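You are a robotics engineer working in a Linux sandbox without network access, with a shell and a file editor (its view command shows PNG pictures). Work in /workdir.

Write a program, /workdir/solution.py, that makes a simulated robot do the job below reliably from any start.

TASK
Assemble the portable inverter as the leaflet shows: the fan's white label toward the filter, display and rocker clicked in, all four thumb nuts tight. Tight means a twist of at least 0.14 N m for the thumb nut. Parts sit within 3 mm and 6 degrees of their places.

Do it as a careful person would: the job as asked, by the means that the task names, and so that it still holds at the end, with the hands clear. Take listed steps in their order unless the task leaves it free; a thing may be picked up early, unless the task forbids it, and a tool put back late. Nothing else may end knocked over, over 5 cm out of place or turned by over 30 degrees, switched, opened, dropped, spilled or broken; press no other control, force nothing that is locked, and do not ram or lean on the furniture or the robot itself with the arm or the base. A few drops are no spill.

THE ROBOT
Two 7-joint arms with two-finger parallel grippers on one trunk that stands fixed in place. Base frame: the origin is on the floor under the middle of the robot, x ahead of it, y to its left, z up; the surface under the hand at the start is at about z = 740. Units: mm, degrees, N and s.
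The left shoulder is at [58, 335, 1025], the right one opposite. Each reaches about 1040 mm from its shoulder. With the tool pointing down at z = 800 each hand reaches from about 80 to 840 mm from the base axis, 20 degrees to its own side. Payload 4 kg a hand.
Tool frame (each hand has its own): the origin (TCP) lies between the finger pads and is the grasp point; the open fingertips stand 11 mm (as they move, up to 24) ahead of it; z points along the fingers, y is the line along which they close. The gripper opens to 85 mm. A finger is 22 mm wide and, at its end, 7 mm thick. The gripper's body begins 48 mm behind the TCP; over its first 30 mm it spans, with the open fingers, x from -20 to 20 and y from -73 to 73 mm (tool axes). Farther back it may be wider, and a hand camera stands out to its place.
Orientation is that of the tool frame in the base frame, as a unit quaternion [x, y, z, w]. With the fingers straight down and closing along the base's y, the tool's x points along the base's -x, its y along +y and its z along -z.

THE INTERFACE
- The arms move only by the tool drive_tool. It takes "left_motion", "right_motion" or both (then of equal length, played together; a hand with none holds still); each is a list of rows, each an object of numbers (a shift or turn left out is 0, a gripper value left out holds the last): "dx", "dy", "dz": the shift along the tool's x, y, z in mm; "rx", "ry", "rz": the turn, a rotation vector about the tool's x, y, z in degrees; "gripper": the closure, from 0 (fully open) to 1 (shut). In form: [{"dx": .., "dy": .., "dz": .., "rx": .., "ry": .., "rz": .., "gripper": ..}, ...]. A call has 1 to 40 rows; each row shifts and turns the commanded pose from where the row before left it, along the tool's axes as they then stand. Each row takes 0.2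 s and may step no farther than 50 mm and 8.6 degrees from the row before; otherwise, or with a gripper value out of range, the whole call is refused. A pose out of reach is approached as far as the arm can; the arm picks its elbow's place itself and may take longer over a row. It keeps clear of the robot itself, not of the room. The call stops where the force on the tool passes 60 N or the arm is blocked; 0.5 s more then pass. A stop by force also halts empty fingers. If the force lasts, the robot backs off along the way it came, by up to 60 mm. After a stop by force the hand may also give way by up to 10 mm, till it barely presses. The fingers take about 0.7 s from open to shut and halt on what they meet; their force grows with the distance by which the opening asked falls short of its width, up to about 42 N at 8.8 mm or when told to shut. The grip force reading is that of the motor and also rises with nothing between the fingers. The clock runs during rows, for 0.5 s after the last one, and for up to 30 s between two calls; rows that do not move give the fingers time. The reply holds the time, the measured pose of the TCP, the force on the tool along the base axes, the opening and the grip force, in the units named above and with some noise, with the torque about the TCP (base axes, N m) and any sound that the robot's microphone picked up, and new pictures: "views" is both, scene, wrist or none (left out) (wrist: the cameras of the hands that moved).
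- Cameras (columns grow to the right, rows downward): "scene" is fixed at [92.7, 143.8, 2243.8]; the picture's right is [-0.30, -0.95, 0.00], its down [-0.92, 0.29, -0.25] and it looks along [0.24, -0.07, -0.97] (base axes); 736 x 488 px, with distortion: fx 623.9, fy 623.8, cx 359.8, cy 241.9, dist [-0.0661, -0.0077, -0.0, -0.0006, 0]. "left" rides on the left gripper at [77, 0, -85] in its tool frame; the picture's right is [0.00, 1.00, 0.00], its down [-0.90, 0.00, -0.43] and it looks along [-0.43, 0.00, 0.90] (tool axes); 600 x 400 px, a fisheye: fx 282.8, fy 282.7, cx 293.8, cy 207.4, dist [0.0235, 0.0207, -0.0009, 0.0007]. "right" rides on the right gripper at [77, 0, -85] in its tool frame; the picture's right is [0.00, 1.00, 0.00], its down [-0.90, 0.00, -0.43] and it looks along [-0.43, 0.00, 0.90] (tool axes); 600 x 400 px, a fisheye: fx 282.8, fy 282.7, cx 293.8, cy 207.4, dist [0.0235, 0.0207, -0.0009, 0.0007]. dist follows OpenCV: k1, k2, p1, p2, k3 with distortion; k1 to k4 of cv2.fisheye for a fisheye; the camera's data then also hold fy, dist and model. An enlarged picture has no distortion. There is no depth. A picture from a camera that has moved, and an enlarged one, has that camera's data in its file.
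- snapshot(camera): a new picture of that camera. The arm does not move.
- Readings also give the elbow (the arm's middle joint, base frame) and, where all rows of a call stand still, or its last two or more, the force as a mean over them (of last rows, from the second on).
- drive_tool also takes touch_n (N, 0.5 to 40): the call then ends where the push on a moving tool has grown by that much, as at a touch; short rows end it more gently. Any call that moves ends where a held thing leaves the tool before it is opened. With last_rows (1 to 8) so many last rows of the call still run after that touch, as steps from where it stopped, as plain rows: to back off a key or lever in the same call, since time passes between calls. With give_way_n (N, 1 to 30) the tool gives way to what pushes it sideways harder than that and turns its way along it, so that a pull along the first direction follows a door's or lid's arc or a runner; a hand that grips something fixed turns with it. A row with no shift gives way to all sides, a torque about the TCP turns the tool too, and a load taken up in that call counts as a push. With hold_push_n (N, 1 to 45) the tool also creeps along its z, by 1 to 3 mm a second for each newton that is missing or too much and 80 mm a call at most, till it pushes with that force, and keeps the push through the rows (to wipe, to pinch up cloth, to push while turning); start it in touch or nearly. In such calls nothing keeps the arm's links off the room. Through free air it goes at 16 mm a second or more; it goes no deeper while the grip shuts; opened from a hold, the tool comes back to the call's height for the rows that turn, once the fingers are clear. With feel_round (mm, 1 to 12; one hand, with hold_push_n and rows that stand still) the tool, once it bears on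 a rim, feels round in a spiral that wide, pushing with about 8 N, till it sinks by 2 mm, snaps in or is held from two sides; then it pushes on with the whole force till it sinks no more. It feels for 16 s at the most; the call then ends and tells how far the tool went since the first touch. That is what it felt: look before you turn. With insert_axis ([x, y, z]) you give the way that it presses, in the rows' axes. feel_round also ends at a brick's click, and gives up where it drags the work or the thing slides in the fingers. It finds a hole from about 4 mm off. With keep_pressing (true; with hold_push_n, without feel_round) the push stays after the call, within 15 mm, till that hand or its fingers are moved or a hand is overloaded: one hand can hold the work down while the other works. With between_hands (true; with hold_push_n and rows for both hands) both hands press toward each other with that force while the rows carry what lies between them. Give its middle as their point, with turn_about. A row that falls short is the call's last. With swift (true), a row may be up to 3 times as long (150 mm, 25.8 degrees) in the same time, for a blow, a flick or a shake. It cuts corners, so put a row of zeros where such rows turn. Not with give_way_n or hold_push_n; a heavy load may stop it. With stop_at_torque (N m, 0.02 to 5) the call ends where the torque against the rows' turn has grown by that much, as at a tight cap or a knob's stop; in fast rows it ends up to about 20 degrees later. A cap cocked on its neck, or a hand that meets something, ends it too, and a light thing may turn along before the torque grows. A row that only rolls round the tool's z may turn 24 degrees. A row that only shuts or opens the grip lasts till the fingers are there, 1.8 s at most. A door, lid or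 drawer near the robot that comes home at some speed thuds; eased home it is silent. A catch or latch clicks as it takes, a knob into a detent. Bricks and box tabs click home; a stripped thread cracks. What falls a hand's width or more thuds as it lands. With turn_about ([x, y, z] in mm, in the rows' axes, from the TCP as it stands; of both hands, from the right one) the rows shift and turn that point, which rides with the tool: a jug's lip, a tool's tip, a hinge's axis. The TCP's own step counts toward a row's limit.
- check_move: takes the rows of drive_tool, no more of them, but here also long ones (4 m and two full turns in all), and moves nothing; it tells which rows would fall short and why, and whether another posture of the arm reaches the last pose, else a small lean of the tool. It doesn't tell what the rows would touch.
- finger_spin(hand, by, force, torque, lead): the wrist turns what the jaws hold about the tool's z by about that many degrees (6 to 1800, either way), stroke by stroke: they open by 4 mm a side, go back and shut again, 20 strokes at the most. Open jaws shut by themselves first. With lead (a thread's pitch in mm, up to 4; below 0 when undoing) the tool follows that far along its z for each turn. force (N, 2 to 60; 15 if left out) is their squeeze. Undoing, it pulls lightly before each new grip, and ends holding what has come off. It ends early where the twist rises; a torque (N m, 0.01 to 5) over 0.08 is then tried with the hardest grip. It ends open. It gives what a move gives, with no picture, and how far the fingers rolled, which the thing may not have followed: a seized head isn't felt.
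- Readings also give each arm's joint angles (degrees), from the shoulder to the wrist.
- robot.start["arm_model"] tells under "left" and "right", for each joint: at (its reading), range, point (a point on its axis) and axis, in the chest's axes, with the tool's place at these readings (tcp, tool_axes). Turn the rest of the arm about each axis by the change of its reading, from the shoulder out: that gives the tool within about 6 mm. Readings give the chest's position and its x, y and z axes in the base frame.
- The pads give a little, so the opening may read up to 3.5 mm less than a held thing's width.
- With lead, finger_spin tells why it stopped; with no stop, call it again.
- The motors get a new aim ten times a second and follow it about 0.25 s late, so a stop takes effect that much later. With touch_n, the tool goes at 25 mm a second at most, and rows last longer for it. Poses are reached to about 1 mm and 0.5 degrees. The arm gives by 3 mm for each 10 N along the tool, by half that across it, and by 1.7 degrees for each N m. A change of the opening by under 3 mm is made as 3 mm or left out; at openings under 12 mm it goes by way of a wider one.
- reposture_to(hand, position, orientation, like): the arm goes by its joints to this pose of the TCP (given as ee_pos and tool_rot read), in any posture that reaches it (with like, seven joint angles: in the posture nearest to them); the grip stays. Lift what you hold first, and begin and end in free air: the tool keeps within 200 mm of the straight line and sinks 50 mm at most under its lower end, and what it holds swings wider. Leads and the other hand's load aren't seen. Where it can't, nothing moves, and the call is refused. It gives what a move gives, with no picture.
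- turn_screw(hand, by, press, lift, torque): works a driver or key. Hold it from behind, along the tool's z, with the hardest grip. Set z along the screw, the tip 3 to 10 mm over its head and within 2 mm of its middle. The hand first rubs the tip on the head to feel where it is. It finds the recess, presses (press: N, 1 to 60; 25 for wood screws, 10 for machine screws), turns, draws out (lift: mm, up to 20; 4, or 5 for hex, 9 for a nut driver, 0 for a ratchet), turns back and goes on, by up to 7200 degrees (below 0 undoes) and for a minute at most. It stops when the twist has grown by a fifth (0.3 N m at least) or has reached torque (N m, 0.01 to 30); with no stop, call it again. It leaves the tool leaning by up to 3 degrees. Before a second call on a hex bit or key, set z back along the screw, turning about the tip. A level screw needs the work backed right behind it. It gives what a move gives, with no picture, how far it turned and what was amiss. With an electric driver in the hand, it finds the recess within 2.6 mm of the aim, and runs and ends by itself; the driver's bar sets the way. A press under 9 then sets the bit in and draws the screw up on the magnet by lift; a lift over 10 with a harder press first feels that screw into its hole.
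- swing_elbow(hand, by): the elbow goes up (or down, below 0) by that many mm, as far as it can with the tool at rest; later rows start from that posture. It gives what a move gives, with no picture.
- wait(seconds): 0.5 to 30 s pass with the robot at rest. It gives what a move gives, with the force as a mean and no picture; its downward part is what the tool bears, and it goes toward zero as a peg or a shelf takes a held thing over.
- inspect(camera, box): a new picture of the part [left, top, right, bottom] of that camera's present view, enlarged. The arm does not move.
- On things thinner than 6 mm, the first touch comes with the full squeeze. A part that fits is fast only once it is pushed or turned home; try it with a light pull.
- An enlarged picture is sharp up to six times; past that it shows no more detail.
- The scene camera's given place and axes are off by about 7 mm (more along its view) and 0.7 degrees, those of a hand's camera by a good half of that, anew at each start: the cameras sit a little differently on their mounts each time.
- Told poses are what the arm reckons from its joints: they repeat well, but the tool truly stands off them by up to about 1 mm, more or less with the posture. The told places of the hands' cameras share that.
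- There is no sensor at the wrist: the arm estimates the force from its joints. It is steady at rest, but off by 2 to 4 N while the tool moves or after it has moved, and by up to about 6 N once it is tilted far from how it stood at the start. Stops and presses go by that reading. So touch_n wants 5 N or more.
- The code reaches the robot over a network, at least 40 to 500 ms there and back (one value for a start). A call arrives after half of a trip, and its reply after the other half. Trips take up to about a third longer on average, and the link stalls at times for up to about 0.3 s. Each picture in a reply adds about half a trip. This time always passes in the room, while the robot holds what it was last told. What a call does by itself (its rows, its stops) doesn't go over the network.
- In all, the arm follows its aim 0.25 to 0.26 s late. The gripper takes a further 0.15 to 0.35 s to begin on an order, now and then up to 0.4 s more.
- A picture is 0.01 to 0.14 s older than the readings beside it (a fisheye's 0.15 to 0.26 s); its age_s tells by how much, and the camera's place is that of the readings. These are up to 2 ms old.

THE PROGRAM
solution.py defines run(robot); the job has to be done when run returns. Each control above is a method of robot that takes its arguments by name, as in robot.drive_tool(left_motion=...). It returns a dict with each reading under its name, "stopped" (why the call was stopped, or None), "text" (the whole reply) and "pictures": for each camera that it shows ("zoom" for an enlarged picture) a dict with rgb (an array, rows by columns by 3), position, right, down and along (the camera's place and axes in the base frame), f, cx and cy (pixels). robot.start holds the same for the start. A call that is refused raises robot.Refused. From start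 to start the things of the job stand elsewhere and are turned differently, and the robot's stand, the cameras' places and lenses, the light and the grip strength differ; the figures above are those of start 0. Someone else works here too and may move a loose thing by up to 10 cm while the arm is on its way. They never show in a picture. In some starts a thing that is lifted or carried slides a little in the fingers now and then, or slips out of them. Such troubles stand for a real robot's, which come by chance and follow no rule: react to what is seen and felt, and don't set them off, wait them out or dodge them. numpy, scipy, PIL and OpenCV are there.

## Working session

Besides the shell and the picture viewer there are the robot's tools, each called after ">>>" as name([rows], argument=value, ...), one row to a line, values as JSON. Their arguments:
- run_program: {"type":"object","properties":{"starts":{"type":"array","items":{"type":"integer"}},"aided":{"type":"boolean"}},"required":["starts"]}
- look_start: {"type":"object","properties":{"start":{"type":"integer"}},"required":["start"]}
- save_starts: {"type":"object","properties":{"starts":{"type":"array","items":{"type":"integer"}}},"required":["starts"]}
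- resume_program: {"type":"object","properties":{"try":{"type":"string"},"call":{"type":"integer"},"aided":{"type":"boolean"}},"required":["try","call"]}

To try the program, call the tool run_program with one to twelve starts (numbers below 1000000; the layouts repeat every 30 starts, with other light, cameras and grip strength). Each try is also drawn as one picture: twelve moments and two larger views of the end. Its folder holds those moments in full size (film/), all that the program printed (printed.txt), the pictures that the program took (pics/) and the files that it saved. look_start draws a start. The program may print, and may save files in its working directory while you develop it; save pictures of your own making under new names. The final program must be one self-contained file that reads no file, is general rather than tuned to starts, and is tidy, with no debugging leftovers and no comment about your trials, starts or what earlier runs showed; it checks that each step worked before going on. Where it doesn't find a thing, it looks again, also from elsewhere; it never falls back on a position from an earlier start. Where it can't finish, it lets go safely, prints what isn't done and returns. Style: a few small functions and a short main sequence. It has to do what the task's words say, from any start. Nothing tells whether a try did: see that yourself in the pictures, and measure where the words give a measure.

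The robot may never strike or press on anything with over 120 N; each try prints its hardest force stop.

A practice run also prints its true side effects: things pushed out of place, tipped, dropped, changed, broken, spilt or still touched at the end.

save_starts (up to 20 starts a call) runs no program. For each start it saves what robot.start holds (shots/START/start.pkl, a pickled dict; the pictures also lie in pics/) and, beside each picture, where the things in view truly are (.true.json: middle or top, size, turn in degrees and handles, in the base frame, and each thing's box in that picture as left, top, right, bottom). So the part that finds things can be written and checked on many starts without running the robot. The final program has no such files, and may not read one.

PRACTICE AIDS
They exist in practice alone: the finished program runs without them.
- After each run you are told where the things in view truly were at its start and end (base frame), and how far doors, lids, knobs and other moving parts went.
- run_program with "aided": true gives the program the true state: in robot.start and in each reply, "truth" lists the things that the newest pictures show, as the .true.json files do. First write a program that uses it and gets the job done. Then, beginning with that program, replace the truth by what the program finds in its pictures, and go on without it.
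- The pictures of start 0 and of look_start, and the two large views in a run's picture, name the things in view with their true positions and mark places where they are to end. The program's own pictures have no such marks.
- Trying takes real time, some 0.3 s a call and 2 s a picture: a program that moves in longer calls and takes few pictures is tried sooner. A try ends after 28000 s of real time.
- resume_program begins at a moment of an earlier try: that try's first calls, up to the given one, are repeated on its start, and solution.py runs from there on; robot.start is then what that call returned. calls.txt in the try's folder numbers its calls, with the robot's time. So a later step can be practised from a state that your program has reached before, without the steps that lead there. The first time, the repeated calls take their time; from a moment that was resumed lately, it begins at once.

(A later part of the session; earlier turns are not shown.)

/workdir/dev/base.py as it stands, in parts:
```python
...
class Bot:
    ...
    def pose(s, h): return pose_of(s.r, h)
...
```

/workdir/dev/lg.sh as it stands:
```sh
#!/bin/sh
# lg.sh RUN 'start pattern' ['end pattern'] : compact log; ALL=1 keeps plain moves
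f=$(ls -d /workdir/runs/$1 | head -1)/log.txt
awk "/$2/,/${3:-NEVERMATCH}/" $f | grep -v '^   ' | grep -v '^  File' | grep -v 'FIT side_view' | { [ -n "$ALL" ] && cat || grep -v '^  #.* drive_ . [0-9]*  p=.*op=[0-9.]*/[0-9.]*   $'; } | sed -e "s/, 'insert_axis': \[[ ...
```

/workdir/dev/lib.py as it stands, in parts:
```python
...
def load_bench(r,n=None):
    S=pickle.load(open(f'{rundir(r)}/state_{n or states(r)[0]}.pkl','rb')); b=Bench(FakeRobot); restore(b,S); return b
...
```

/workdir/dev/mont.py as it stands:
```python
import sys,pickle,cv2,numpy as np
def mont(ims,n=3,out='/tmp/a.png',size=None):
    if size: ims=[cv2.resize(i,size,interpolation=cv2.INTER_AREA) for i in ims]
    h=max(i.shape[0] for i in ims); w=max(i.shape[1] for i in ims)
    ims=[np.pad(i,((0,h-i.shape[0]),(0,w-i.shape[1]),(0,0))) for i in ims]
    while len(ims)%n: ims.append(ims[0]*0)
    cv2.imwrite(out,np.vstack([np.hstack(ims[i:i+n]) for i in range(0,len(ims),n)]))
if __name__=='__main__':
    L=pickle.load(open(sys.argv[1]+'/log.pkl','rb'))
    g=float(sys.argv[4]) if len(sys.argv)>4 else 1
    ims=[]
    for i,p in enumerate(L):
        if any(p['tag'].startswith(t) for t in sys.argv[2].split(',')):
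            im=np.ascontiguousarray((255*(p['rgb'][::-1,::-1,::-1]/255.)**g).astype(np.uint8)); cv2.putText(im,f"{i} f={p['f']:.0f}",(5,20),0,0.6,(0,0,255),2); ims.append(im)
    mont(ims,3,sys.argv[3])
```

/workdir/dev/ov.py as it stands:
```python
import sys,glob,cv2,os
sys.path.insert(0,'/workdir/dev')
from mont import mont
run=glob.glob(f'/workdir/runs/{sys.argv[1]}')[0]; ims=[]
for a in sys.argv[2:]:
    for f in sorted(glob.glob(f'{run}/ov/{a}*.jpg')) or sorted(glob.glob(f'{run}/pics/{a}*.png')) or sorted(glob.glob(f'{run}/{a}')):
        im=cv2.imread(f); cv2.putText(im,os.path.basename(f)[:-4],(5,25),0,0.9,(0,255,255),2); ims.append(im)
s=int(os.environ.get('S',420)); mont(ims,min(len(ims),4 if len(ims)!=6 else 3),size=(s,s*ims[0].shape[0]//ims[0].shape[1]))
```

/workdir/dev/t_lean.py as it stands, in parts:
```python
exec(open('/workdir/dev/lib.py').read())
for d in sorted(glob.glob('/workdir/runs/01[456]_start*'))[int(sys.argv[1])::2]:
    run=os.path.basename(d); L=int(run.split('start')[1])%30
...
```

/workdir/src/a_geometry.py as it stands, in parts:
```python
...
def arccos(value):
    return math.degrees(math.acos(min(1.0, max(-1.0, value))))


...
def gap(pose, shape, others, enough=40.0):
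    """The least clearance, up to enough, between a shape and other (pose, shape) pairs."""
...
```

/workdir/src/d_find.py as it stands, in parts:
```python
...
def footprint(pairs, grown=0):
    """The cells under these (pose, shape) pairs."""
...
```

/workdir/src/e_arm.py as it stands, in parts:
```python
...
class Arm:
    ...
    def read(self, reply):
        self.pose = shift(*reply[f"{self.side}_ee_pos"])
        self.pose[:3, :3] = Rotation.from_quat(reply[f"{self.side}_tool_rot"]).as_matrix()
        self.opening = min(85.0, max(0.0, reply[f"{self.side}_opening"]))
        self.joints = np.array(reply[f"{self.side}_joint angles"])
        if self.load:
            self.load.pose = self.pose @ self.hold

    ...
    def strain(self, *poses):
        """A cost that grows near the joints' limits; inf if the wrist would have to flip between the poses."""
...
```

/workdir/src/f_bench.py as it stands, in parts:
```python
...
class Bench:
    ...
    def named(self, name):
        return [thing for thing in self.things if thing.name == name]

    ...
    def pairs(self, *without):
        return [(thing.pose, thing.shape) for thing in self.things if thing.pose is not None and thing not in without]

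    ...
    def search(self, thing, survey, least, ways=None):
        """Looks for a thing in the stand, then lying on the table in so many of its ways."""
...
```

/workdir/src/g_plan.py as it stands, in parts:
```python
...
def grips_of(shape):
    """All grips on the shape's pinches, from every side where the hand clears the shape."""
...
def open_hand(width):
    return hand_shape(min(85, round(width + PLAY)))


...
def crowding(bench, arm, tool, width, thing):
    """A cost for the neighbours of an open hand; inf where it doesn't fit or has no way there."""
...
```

View /tmp/a.png

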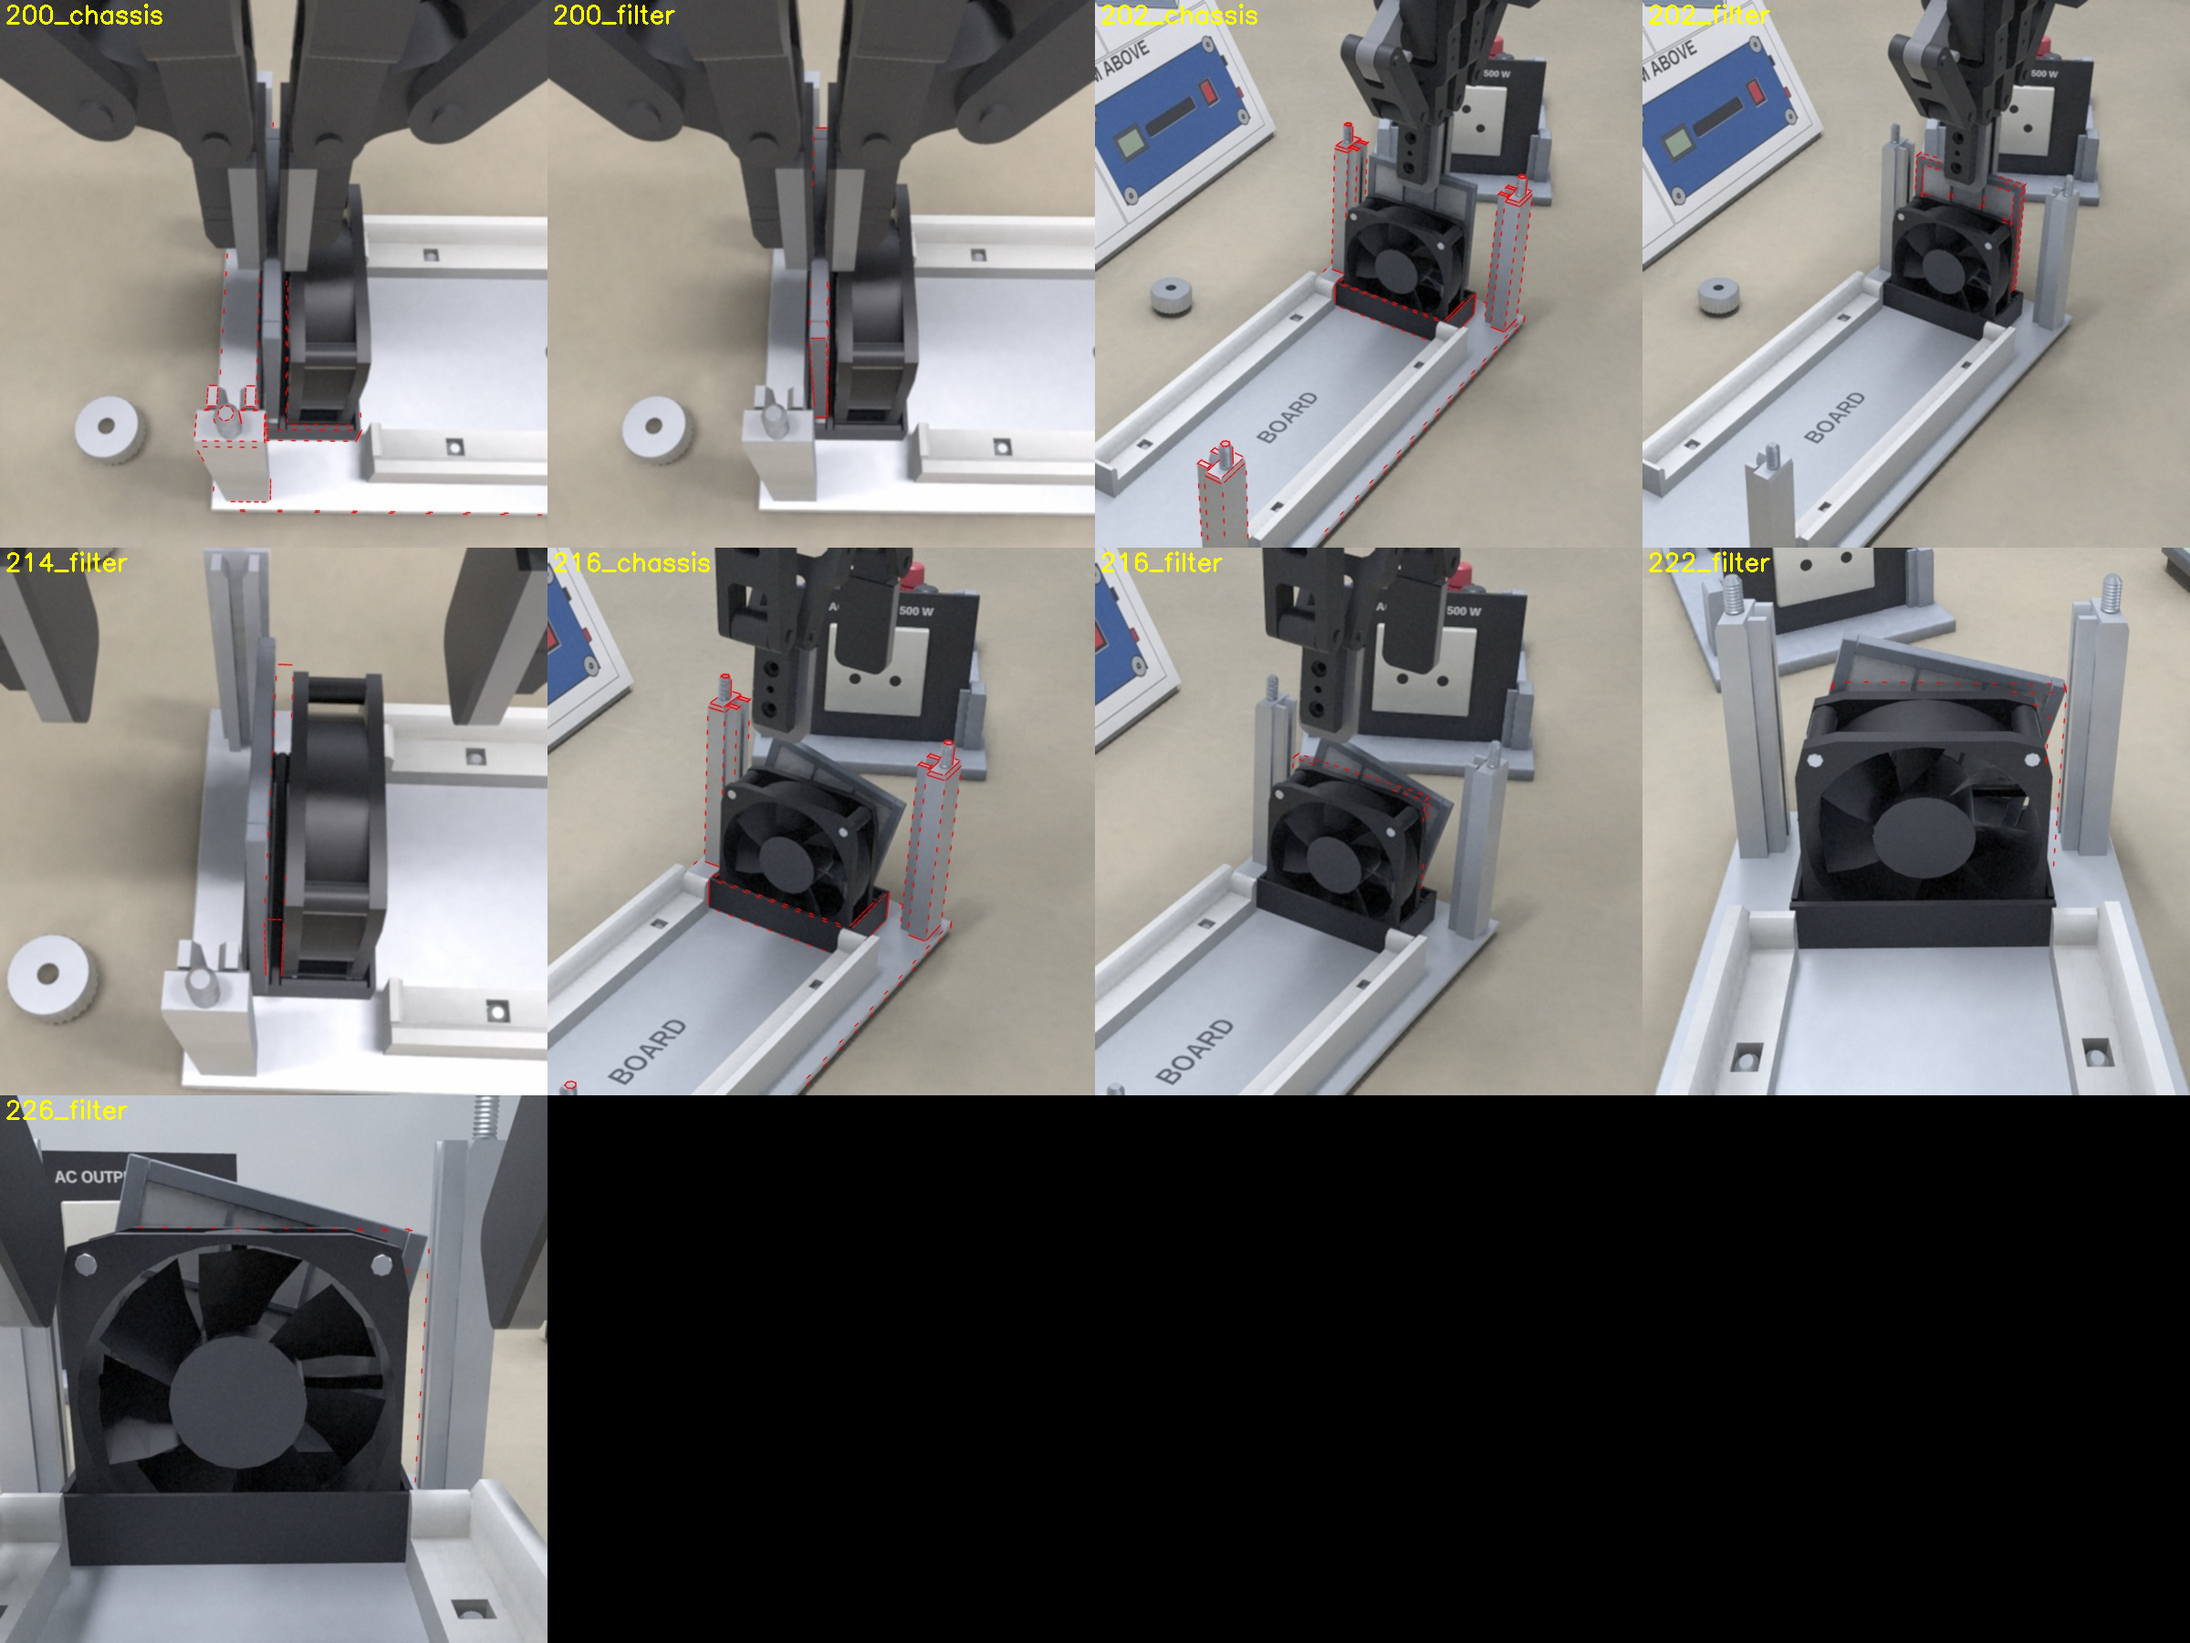

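```bash
cd /workdir && awk '/STEP 11 nut call=586/,/END/' runs/025_start212/log.txt | grep -v 'repost\|check \(chassis\|stand\)' | sed -e 's/  */ /g' | cut -c1-230 | grep -v '#.* drive_ . [0-9]* p=.*op=8' | head -70; W=260 ALL=1 dev/lg.sh 025_start212 'STEP 5 outlet call=304' 'Trouble' | tail -7
```

```text
== STEP 11 nut call=586 t=841.8 real=1164 cpu=84
TAKE nut left w=22 tilt=0 cost=0.0 lean=0 grip=[ -0. -0. 27.05 -127.28 127.28 0. ]
 #587 t=843.8 drive_ r 1 p=[562.0, -181.3, 899.6] F=[-0.2, 0.4, 0.3] op=60.4/0.1 
 FIT refit nut v[592] s=0.85 c=0.54 n=[96] d=[0.53 0.33 0. 0. 0. 3.76]
 #593 t=857.2 drive_ l 1 p=[636.1, -22.2, 891.0] F=[-0.5, -1.1, -1.0] op=31.6/0.0 
 #594 t=859.0 drive_ l 6 p=[635.3, -21.8, 794.5] F=[-0.7, 0.2, 0.0] op=31.6/0.0 
 FIT refit nut v[596] s=0.85 c=0.82 n=[96] d=[ 0.09 0.06 0. 0. 0. -2.15]
 #597 t=861.2 drive_ l 1 p=[635.6, -21.2, 792.0] F=[-0.2, -0.3, 0.4] op=31.6/0.0 
 #598 t=863.2 drive_ l 7 {'touch_n': 8.0} p=[635.1, -21.6, 766.3] F=[-1.1, 0.9, 1.3] op=31.6/0.1 
 #599 t=864.4 drive_ l 1 p=[635.2, -21.6, 766.6] F=[-1.2, 0.9, 1.6] op=21.2/44.0 
 #600 t=866.3 drive_ l 5 p=[635.3, -21.8, 801.9] F=[-0.2, 0.3, -1.9] op=11.6/0.1 STOP stopped in row 5 (left hand): the held thing left the tool; the commanded pose is now the measured one stopped in row 5 (left hand): the held th
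Trouble: the nut slipped from the fingers
WHERE persist > mount > fetch > pick_up > move_to > feel_to > drive > call
 #601 t=867.9 drive_ l 5 p=[635.3, -21.5, 904.2] F=[-0.4, 0.2, -1.1] op=11.6/0.0 
 check nut [ 375. -364. 746.] 0.81
 check nut [ 424. -482. 746.] 0.78
 check nut [605. -12. 746.] 0.61
SURVEY 623 wall -627.0 [('chassis', [525, -63, 797]), ('stand', [593, -307, 758]), ('nut', [375, -364, 746]), ('nut', [424, -482, 746]), ('nut', [605, -12, 746])]
== STEP 11 nut call=623 t=903.6 real=1228 cpu=88
TAKE nut right w=22 tilt=15 cost=6.7 lean=0 grip=[ 4.89 -2.82 29.07 -42.81 -159.78 -5.64]
 FIT refit nut v[627] s=0.48 c=0.93 n=[78] d=[2.25 1.48 0. 0. 0. 0.66]
 #628 t=930.6 drive_ r 1 p=[612.0, -17.1, 893.7] F=[0.0, -0.2, -0.1] op=31.3/0.0 
 #629 t=932.5 drive_ r 6 p=[618.7, -8.4, 796.5] F=[-0.9, 1.7, -1.1] op=31.3/0.1 
 FIT refit nut v[631] s=0.43 c=0.92 n=[77] d=[-0.13 0. 0. 0. 0. -4.77]
Trouble: the nut is not where it should be
WHERE persist > mount > fetch > regrip > pick_up > take_hold > reach_for > refit
 #632 t=935.1 drive_ r 1 p=[618.9, -8.3, 796.6] F=[-0.9, 1.3, -1.7] op=40.0/0.1 
 #633 t=936.3 drive_ r 3 p=[626.1, -7.7, 823.2] F=[0.2, 1.0, -1.4] op=40.0/0.1 
 #634 t=937.7 drive_ r 4 p=[608.7, -28.0, 904.0] F=[1.1, -0.7, -1.0] op=40.0/0.0 
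 check nut [ 375. -364. 746.] 0.87
 check nut [ 425. -482. 746.] 0.80
 check nut [605. -11. 746.] 0.65
SURVEY 658 wall -627.0 [('chassis', [526, -63, 797]), ('stand', [593, -306, 758]), ('nut', [375, -364, 746]), ('nut', [425, -482, 746]), ('nut', [605, -11, 746])]
== STEP 11 nut call=658 t=985.4 real=1302 cpu=91
TAKE nut right w=22 tilt=15 cost=15.0 lean=0 grip=[ 4.89 -2.82 29.07 -42.81 -159.78 -5.64]
 FIT refit nut v[662] s=0.56 c=0.90 n=[74] d=[1.19 0.98 0. 0. 0. 2.79]
 #663 t=1011.9 drive_ r 1 p=[606.7, -22.7, 893.1] F=[0.0, 1.3, -0.8] op=31.3/0.0 
 #664 t=1013.7 drive_ r 6 p=[618.1, -7.1, 796.5] F=[-1.5, 0.5, -0.1] op=31.3/0.0 
 FIT refit nut v[666] s=0.44 c=0.92 n=[79] d=[ 0.53 -0.03 0. 0. 0. -0.25]
Trouble: the nut is not where it should be
WHERE persist > mount > fetch > regrip > pick_up > take_hold > reach_for > refit
 #667 t=1016.3 drive_ r 1 p=[618.0, -7.6, 796.2] F=[-1.8, 0.2, -0.9] op=40.5/0.1 
 #668 t=1017.7 drive_ r 3 p=[625.2, -6.4, 823.0] F=[-0.9, 0.5, -0.9] op=40.5/0.0 
 #669 t=1019.1 drive_ r 4 p=[607.1, -26.8, 904.7] F=[0.9, 0.2, -1.4] op=40.5/0.1 
 check nut [ 375. -364. 746.] 0.77
 check nut [ 424. -482. 746.] 0.79
 check nut [605. -12. 746.] 0.65
SURVEY 693 wall -627.0 [('chassis', [526, -63, 797]), ('stand', [593, -307, 758]), ('nut', [375, -364, 746]), ('nut', [424, -482, 746]), ('nut', [605, -12, 746])]
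== STEP 11 nut call=693 t=1066.3 real=1377 cpu=95
Trouble: no hand gets at the nut and its place
WHERE persist > mount > fetch
Not done: nut, nut, nut
== END call=695 t=1077.9 real=1386 cpu=96
 #312 t=453.1 drive_ r 2 p=[589.9, -251.7, 861.0] F=[1.5, 0.2, -1.0] op=11.6/0.1 
 FIT refit outlet v[314] s=0.64 c=0.97 n=[136] d=[-0.45 0.03 0. 0. 0. 0.17]
 #315 t=455.3 drive_ r 1 p=[589.4, -250.8, 857.8] F=[0.0, 0.2, -1.5] op=11.6/0.1 
 #316 t=457.3 drive_ r 7 T8.0 p=[590.3, -250.6, 832.8] F=[-0.7, 1.5, -1.9] op=11.6/0.0 
 #317 t=458.7 drive_ r 1 p=[590.2, -250.5, 832.3] F=[-1.1, 1.8, -2.0] op=2.4/44.3 
 #318 t=460.2 drive_ r 5 p=[590.0, -251.2, 868.0] F=[0.2, 0.5, -1.2] op=0.0/39.7 STOP stopped in row 5 (right hand): the held thing left the tool
Trouble: the outlet slipped from the fingers
```

```bash
cd /workdir && S=480 python dev/ov.py 025_start212 596 627 631 666
```

```text
(no output)
```

View /tmp/a.png

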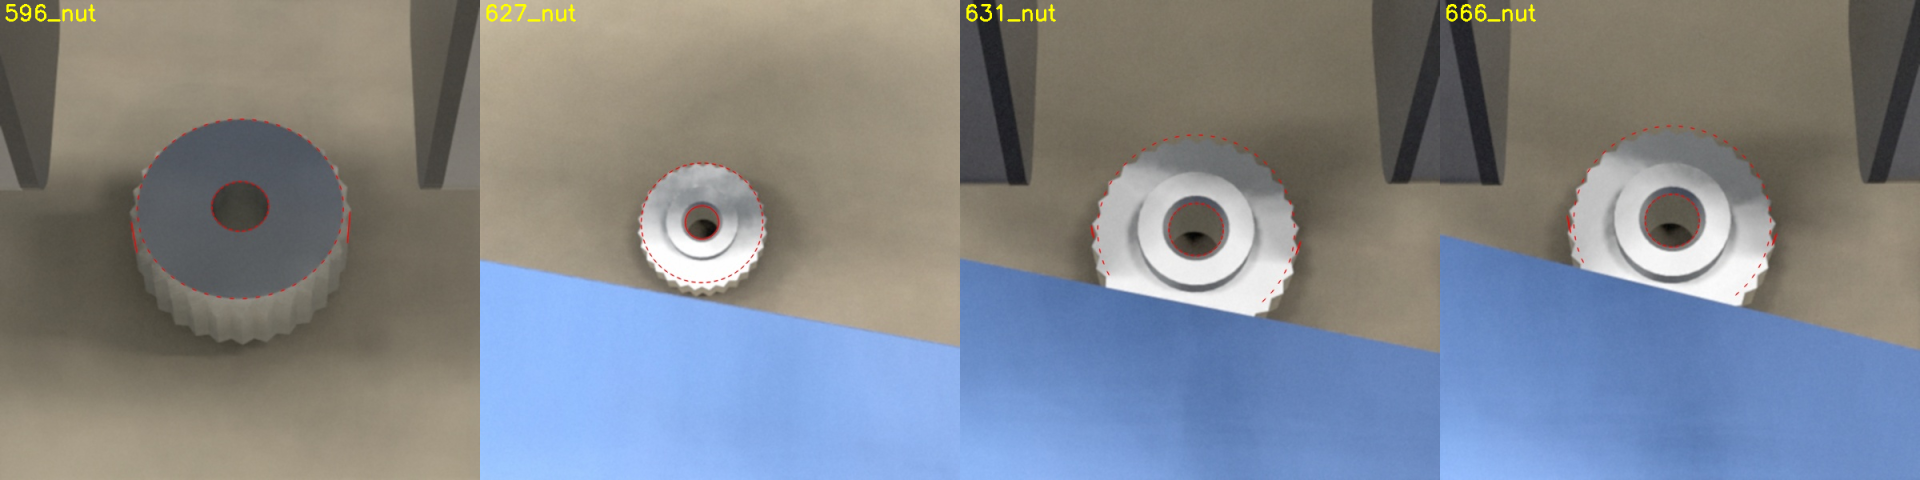

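```bash
cd /workdir && export OMP_NUM_THREADS=1 OPENBLAS_NUM_THREADS=1; cat dev/restore.py; cat dev/t_takes.py; cat dev/t_plan.py; cat dev/plan.sh; cat > /tmp/t.py <<'E'
exec(open('/workdir/dev/lib.py').read())
b=load_bench('025_start212',693); t=b.named('nut')[-1]; print(t.centre)
for arm in b.arms:
  for g in grips_of(t.shape):
    T=t.pose@g.pose; tilt=arccos(-T[2,2])
    if tilt<50:
        h=open_hand(22); c=gap(T,h,b.pairs(t))
        if c>0: print(arm.side,round(tilt),T[:3,0].round(1),T[:3,2].round(1),'things %.1f room %.1f'%(c,gap(T,h,b.room)),arm.strain(T),crowding(b,arm,T,22,t))
cv2.imwrite('/tmp/a.png',cv2.resize((b.open_table*200+footprint(b.pairs())*55).astype('u1')[::-1,::-1],None,fx=2,fy=2))
E
python /tmp/t.py
```

```text
def restore(b,S):
    keep=[]
    for name,pose in S['things']:
        t=next(t for t in b.things if t.name==name and t not in keep); t.pose=pose; keep.append(t)
    gone=[t for t in b.things if t not in keep]
    for seat in SEATS[:len(gone)]:
        t=next(t for t in gone if t.name==seat.name and t in b.things); b.build_in(t,seat.pose)
    b.open_table=S['bare'].copy(); b.map_room(type('S',(),dict(bare=np.zeros(GRID.shape[:2]))))
    for a,d in zip(b.arms,S['arms']): a.__dict__.update(d); a.pose=a.aim
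    b.first_place=b.chassis.pose
    return len(gone)
exec(open('/workdir/dev/lib.py').read())
def bench_at(L,name):
    b=Bench(FakeRobot); restore(b,pickle.load(open(f'/workdir/dev/states/L{L}.pkl','rb')))
    for a in b.arms: b.choose_parking(a)
    for s in SEATS:
        if s.name==name: break
        b.build_in(b.named(s.name)[0],s.pose)
    return b,s
if __name__=='__main__':
  for L in sys.argv[2:]:
    b,s=bench_at(L,sys.argv[1]); t=b.named(s.name)[0]; t0=time.time()
    T=takes_of(b,t); G=holds_at(b,t,s.goals(b.chassis,t.shape),**s.limits)
    print(L,t.centre,'z heading',heading(t.pose[:,2]),'parks',[a.parking[:3,3] for a in b.arms],'wall',b.wall_y,len(T),len(G),round(time.time()-t0,1))
    for k,h in [x for x in sorted(T.items(),key=lambda x:x[1].cost) if x[0] in G][:6]+sorted(T.items(),key=lambda x:x[1].cost)[:6]:
        tool=h.pose@h.tool
        print('  ',h.arm.side,h.lean,apply(h.grip.pose,(0,0,17)).round(),h.grip.pose[:3,2],'cost',round(h.cost),'tilt',round(arccos(-tool[2,2])),'from',round(heading(-tool[:,2])),h.arm.posture(tool).round(),k in G)
# offline kinematic run of the whole job from a run's first state: python dev/t_plan.py RUN...
exec(open('/workdir/dev/lib.py').read())
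import traceback
class Fake:
    start=shot_start(0)
    class Refused(Exception): pass
    def __init__(s): s.t=0
    def bind(s,b): s.b=b; s.A={a.side:a for a in b.arms}; s.P={a.side:a.aim for a in b.arms}; s.O={h:85 for h in s.A}; s.J={a.side:a.joints for a in b.arms}; s.W={h:0 for h in s.A}
    def reply(s,**k):
        r=dict(stopped=None,text='',heard='snap')
        for h in s.A: r.update({h+'_ee_pos':s.P[h][:3,3],h+'_tool_rot':Rotation.from_matrix(s.P[h][:3,:3]).as_quat(),h+'_opening':s.O[h],h+'_joint angles':s.J[h]})
        return r|k
    def drive_tool(s,**k):
        h='left' if 'left_motion' in k else 'right'; a=s.A[h]; worst=9
        for r in k[h+'_motion']:
            s.t+=0.2
            if 'gripper' in r: s.O[h]=max(s.W[h],85*(1-r['gripper'])); s.W[h]=0; s.t+=1
            p=s.P[h]@shift(*[r.get(x,0) for x in('dx','dy','dz')])@turn(*[r.get(x,0) for x in('rx','ry','rz')])
            j=a.posture(p)
            if j is None: print(f'   !! {h} unreachable row',p[:3,3],[f.name for f in traceback.extract_stack()[3:-3]])
            else: s.J[h]=j
            s.P[h]=p
            worst=min(worst,gap(p,hand_shape(round(s.O[h])),s.b.pairs(a.load,s.b.other(a).load,CUR[0])+s.b.room+s.b.other(a).bodies()[:1]))
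        if worst<0: print(f'   !! {h} hand gap {worst:.1f}',[f.name for f in traceback.extract_stack()[3:-3]])
        s.t+=0.8; return s.reply()
    def reposture_to(s,hand,position,orientation,like):
        s.P[hand]=shift(*position); s.P[hand][:3,:3]=Rotation.from_quat(orientation).as_matrix(); s.t+=1+np.abs(np.array(like)-s.J[hand]).max()/20; s.J[hand]=np.array(like); return s.reply()
    def finger_spin(s,hand,**k): return s.reply(stopped='torque asked',**{'fingers rolled':2})
    def wait(s,seconds): s.t+=1.3; return s.reply()
CUR=[None]
Arm.view=lambda arm,*a,**k:arm.call('wait',seconds=0.5) and None
Bench.refit=lambda *a,**k:None
Bench.survey=lambda b:print('   survey')
side_view=lambda *a:[]; check_label=lambda *a:None; visible_marks=lambda *a:np.zeros(1); fit=lambda v,s,p,*a:Fit(p,1.0)
def seat_error(b,arm,thing,place):
    arm.open_to(60); h=thing.pose[2,3]-(b.chassis.pose@place)[2,3]
    if thing.name=='nut' or getattr(thing,'looked',0): return 0,0
    thing.looked=1; return 0,max(h,3*(thing.name in('display','rocker')))
_c=close_on
def close_on(thing,hold):
    arm,grip=hold.arm,hold.grip
    if abs(hold.lean)>8: print(' LEAN',hold.lean,apply(grip.pose,(0,0,17)).round(),grip.pose[:3,2],round(hold.cost),end='')
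    arm.robot.W[arm.side]=grip.width; CUR[0]=thing; print(f' [{arm.side[0]} w{grip.width:.0f} t{arccos(-arm.pose[2,2]):.0f} e{arm.joints[3]:.0f}',end=''); _c(thing,hold)
_l=let_go
def let_go(arm): print(f' > t{arccos(-arm.pose[2,2]):.0f} e{arm.joints[3]:.0f} j{arm.joints[6]:.0f}{" air" if arm.pose[2,3]>930 else ""}]',end=''); _l(arm)
_m=mount
def mount(b,seat):
    t=time.process_time(); print(' ',seat.name,end=''); _m(b,seat); t=time.process_time()-t; print(f' ({t:.0f}s)' if t>4 else '',end='')
_B=Bench
_p=persist
def persist(b,step,tries=1): return _p(b,step,1)
for r in sys.argv[1:] or ['*']:
  for d in sorted(glob.glob(f'/workdir/dev/states/L{r}.pkl')):
    R=Fake(); b=_B(R); restore(b,pickle.load(open(d,'rb'))); R.bind(b); Bench=lambda robot:b
    for a in b.arms: b.choose_parking(a)
    print(d[-7:-4],end=''); run(R)
cd /workdir; export OMP_NUM_THREADS=1 OPENBLAS_NUM_THREADS=1; (python dev/t_plan.py '?[0-4]' > /tmp/p1 2>&1 & python dev/t_plan.py '?[5-9]' > /tmp/p2 2>&1; wait)
cat /tmp/p1 /tmp/p2 | python -c "
import sys,re
s=sys.stdin.read(); s=re.sub(r'( +!! \w+ unreachable row[^\n]*\n)+',' UNREACH',s)
s=re.sub(r'  [a-z]+ \[[lr] w\d+ t(0|15) e\d+ > t(0|15) e\d+ j-?\d+\](?=  |The)','',s); s=re.sub(r' [je]-?\d+','',s)
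s=re.sub(r'(nut|display|rocker) \[\w w\d+ t\d+ > t\d+\] \[\w w\d+ t(0|15) > t(0|15)\]',lambda m:m[1][0].upper()+'R',s); print(re.sub(' +',' ',s).replace('The inverter is assembled.',' OK'))" | cut -c1-300
[604.68 -11.51 746.5 ]
right 45 [ 0.7 -0.2 -0.7] [-0.7  0.2 -0.7] things 10.0 room -43.3 inf inf
right 45 [ 0.7  0.1 -0.7] [-0.7 -0.1 -0.7] things 10.5 room -44.9 inf inf
right 30 [ 0.8 -0.3 -0.5] [-0.5  0.2 -0.9] things 5.8 room 7.0 inf inf
right 30 [ 0.9  0.1 -0.5] [-0.5 -0.1 -0.9] things 6.3 room 6.0 inf inf
right 30 [-0.8  0.3  0.5] [-0.5  0.2 -0.9] things 5.8 room 40.0 inf inf
right 30 [-0.9 -0.1  0.5] [-0.5 -0.1 -0.9] things 6.3 room 40.0 inf inf
right 45 [-0.7  0.2  0.7] [-0.7  0.2 -0.7] things 10.0 room -43.3 inf inf
right 45 [-0.7 -0.1  0.7] [-0.7 -0.1 -0.7] things 10.5 room -44.9 inf inf
left 45 [ 0.7 -0.2 -0.7] [-0.7  0.2 -0.7] things 10.0 room -43.3 inf inf
left 45 [ 0.7  0.1 -0.7] [-0.7 -0.1 -0.7] things 10.5 room -44.9 inf inf
left 30 [ 0.8 -0.3 -0.5] [-0.5  0.2 -0.9] things 5.8 room 7.0 inf inf
left 30 [ 0.9  0.1 -0.5] [-0.5 -0.1 -0.9] things 6.3 room 6.0 inf inf
left 30 [-0.8  0.3  0.5] [-0.5  0.2 -0.9] things 5.8 room 40.0 inf inf
left 30 [-0.9 -0.1  0.5] [-0.5 -0.1 -0.9] things 6.3 room 40.0 inf inf
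left 45 [-0.7  0.2  0.7] [-0.7  0.2 -0.7] things 10.0 room -43.3 inf inf
left 45 [-0.7 -0.1  0.7] [-0.7 -0.1 -0.7] things 10.5 room -44.9 inf inf
```

```bash
cd /workdir && cat > dev/lows.py <<'E'
# how the lowering of a part went: lows.py NAME RUNGLOB..
import sys,glob,re,os
for g in sys.argv[2:]:
  for d in sorted(glob.glob('/workdir/runs/'+g)):
    o=[]
    for l in open(d+'/log.txt'):
        if l.startswith('  FIT'): o=[]
        if m:=re.search(r"drive_ (\w) \d+ (\{.*\}) p=\[(\S+), (\S+), (\S+)\] F=\[(\S+), (\S+), (\S+)\]",l):
            k='feel' if 'feel' in m[2] else 'push' if 'hold' in m[2] else ''; p=[float(x) for x in m.groups()[2:]]
            if not o: p0=p; o.append(m[1]); continue
            o.append(f'{k}({p[0]-p0[0]:.1f},{p[1]-p0[1]:.1f},{p[2]-p0[2]:.1f}|{p[5]:.0f})' if k else f'{p[2]-p0[2]:.1f}|{p[5]:.0f}')
        if l.startswith('HEIGHT '+sys.argv[1]): print(d[-3:],' '.join(o),re.sub(' +',' ',l[l.index('hold'):].strip()))
E
python dev/lows.py filter '01[678]*' '025*'
```

```text
153 r -7.4|4 -7.5|4 -8.9|4 hold [-0.42 -0.59 -0.12 -0.44 -0.15 -0.05]
154 r -7.7|3 -7.8|3 -9.0|3 hold [ 0.43 0.04 -0.15 -0.01 -0.14 -0.14]
156 r -5.0|8 -5.0|8 -5.0|10 feel(1.7,1.6,-11.2|2) hold [ 1.33 0.21 -0.49 0.19 -0.71 -0.78]
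172 r -3.8|9 -4.0|9 -4.1|10 feel(-2.7,2.0,-7.2|10) hold [-5.57 3.14 -2.15 0.48 2.24 -1.24]
172 r -5.3|5 -5.3|4 -5.3|5 feel(-1.3,0.2,-6.7|9) hold [-5.14 4.39 -0.69 1.38 1.84 -0.63]
181 r -6.9|6 -6.9|6 -7.6|7 feel(0.7,2.2,-18.7|3) hold [ 0.36 0.36 -0.75 0.16 -0.45 -0.14]
182 r -7.5|6 -7.7|6 -9.0|5 hold [-0.14 -0.06 -0.25 0.19 1.01 0.66]
183 r -9.1|0 -9.1|-0 -9.7|0 hold [0.26 0.35 0.45 0.3 0.06 0.16]
185 r -9.7|3 -9.8|2 -10.2|3 hold [ 0.56 0.11 -0.03 -0.1 -0.58 0.21]
186 r -8.8|3 -8.8|3 -9.4|2 hold [ 0.07 0.05 0.12 -0.04 -0.16 0.45]
187 r -8.4|4 -8.6|3 -8.8|4 hold [-0.65 -0.71 0.59 -0.89 0.74 -0.62]
188 r -4.0|6 -4.0|5 -4.0|6 feel(-2.0,4.6,-5.3|11) hold [ 0.46 -3.14 0.04 0.24 -0.17 0.02]
188 r -4.7|8 -4.7|7 -4.7|9 feel(-0.2,5.7,-6.1|12) hold [ 2.11 -3.24 0.96 0.01 -1.75 -0.15]
188 l -3.9|0 feel(-0.4,1.2,-16.3|-0) hold [-0.44 -1.24 -0.51 -0.62 -0.01 -0.04]
193 r -8.4|4 -8.5|4 -10.1|4 hold [ 0.67 0.3 0.33 0.1 -0.16 0.36]
203 r -8.9|4 -9.9|2 -10.1|2 hold [-0.45 0.68 -0.11 0.47 0.19 -0.2 ]
206 r -7.6|2 -7.7|2 -8.5|2 hold [ 0.47 0.94 -0.68 0.61 -0.28 0.63]
211 r -8.2|4 -8.5|4 -9.9|4 hold [-0.85 -0.44 0.13 -0.19 0.66 -0.12]
212 r -3.8|0 push(0.1,2.1,-3.7|16) feel(-3.0,1.6,-10.1|0) hold [-0.42 -0.21 0.48 0.27 0.46 0.33]
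213 r -9.4|3 -9.4|3 -10.8|5 hold [-0.3 -0.15 0.21 0.08 0. 0.09]
215 r -9.4|3 -9.6|3 -9.6|3 hold [ 0.05 -0.35 -0.55 -0.02 -0.13 0.46]
223 r -4.6|6 -4.7|6 -4.7|7 push(0.3,2.3,-5.4|16) feel(0.0,1.4,-9.9|8) hold [ 1.02 0.73 0.1 0.8 -0.71 -0.19]
232 r -8.2|3 -8.3|3 -9.7|1 hold [ 0.04 0.23 -0.02 -0.41 -0. -0.02]
233 r -8.3|3 -8.4|3 -9.2|3 hold [-0.3 0.27 0.07 0.33 -0.13 0.22]
```

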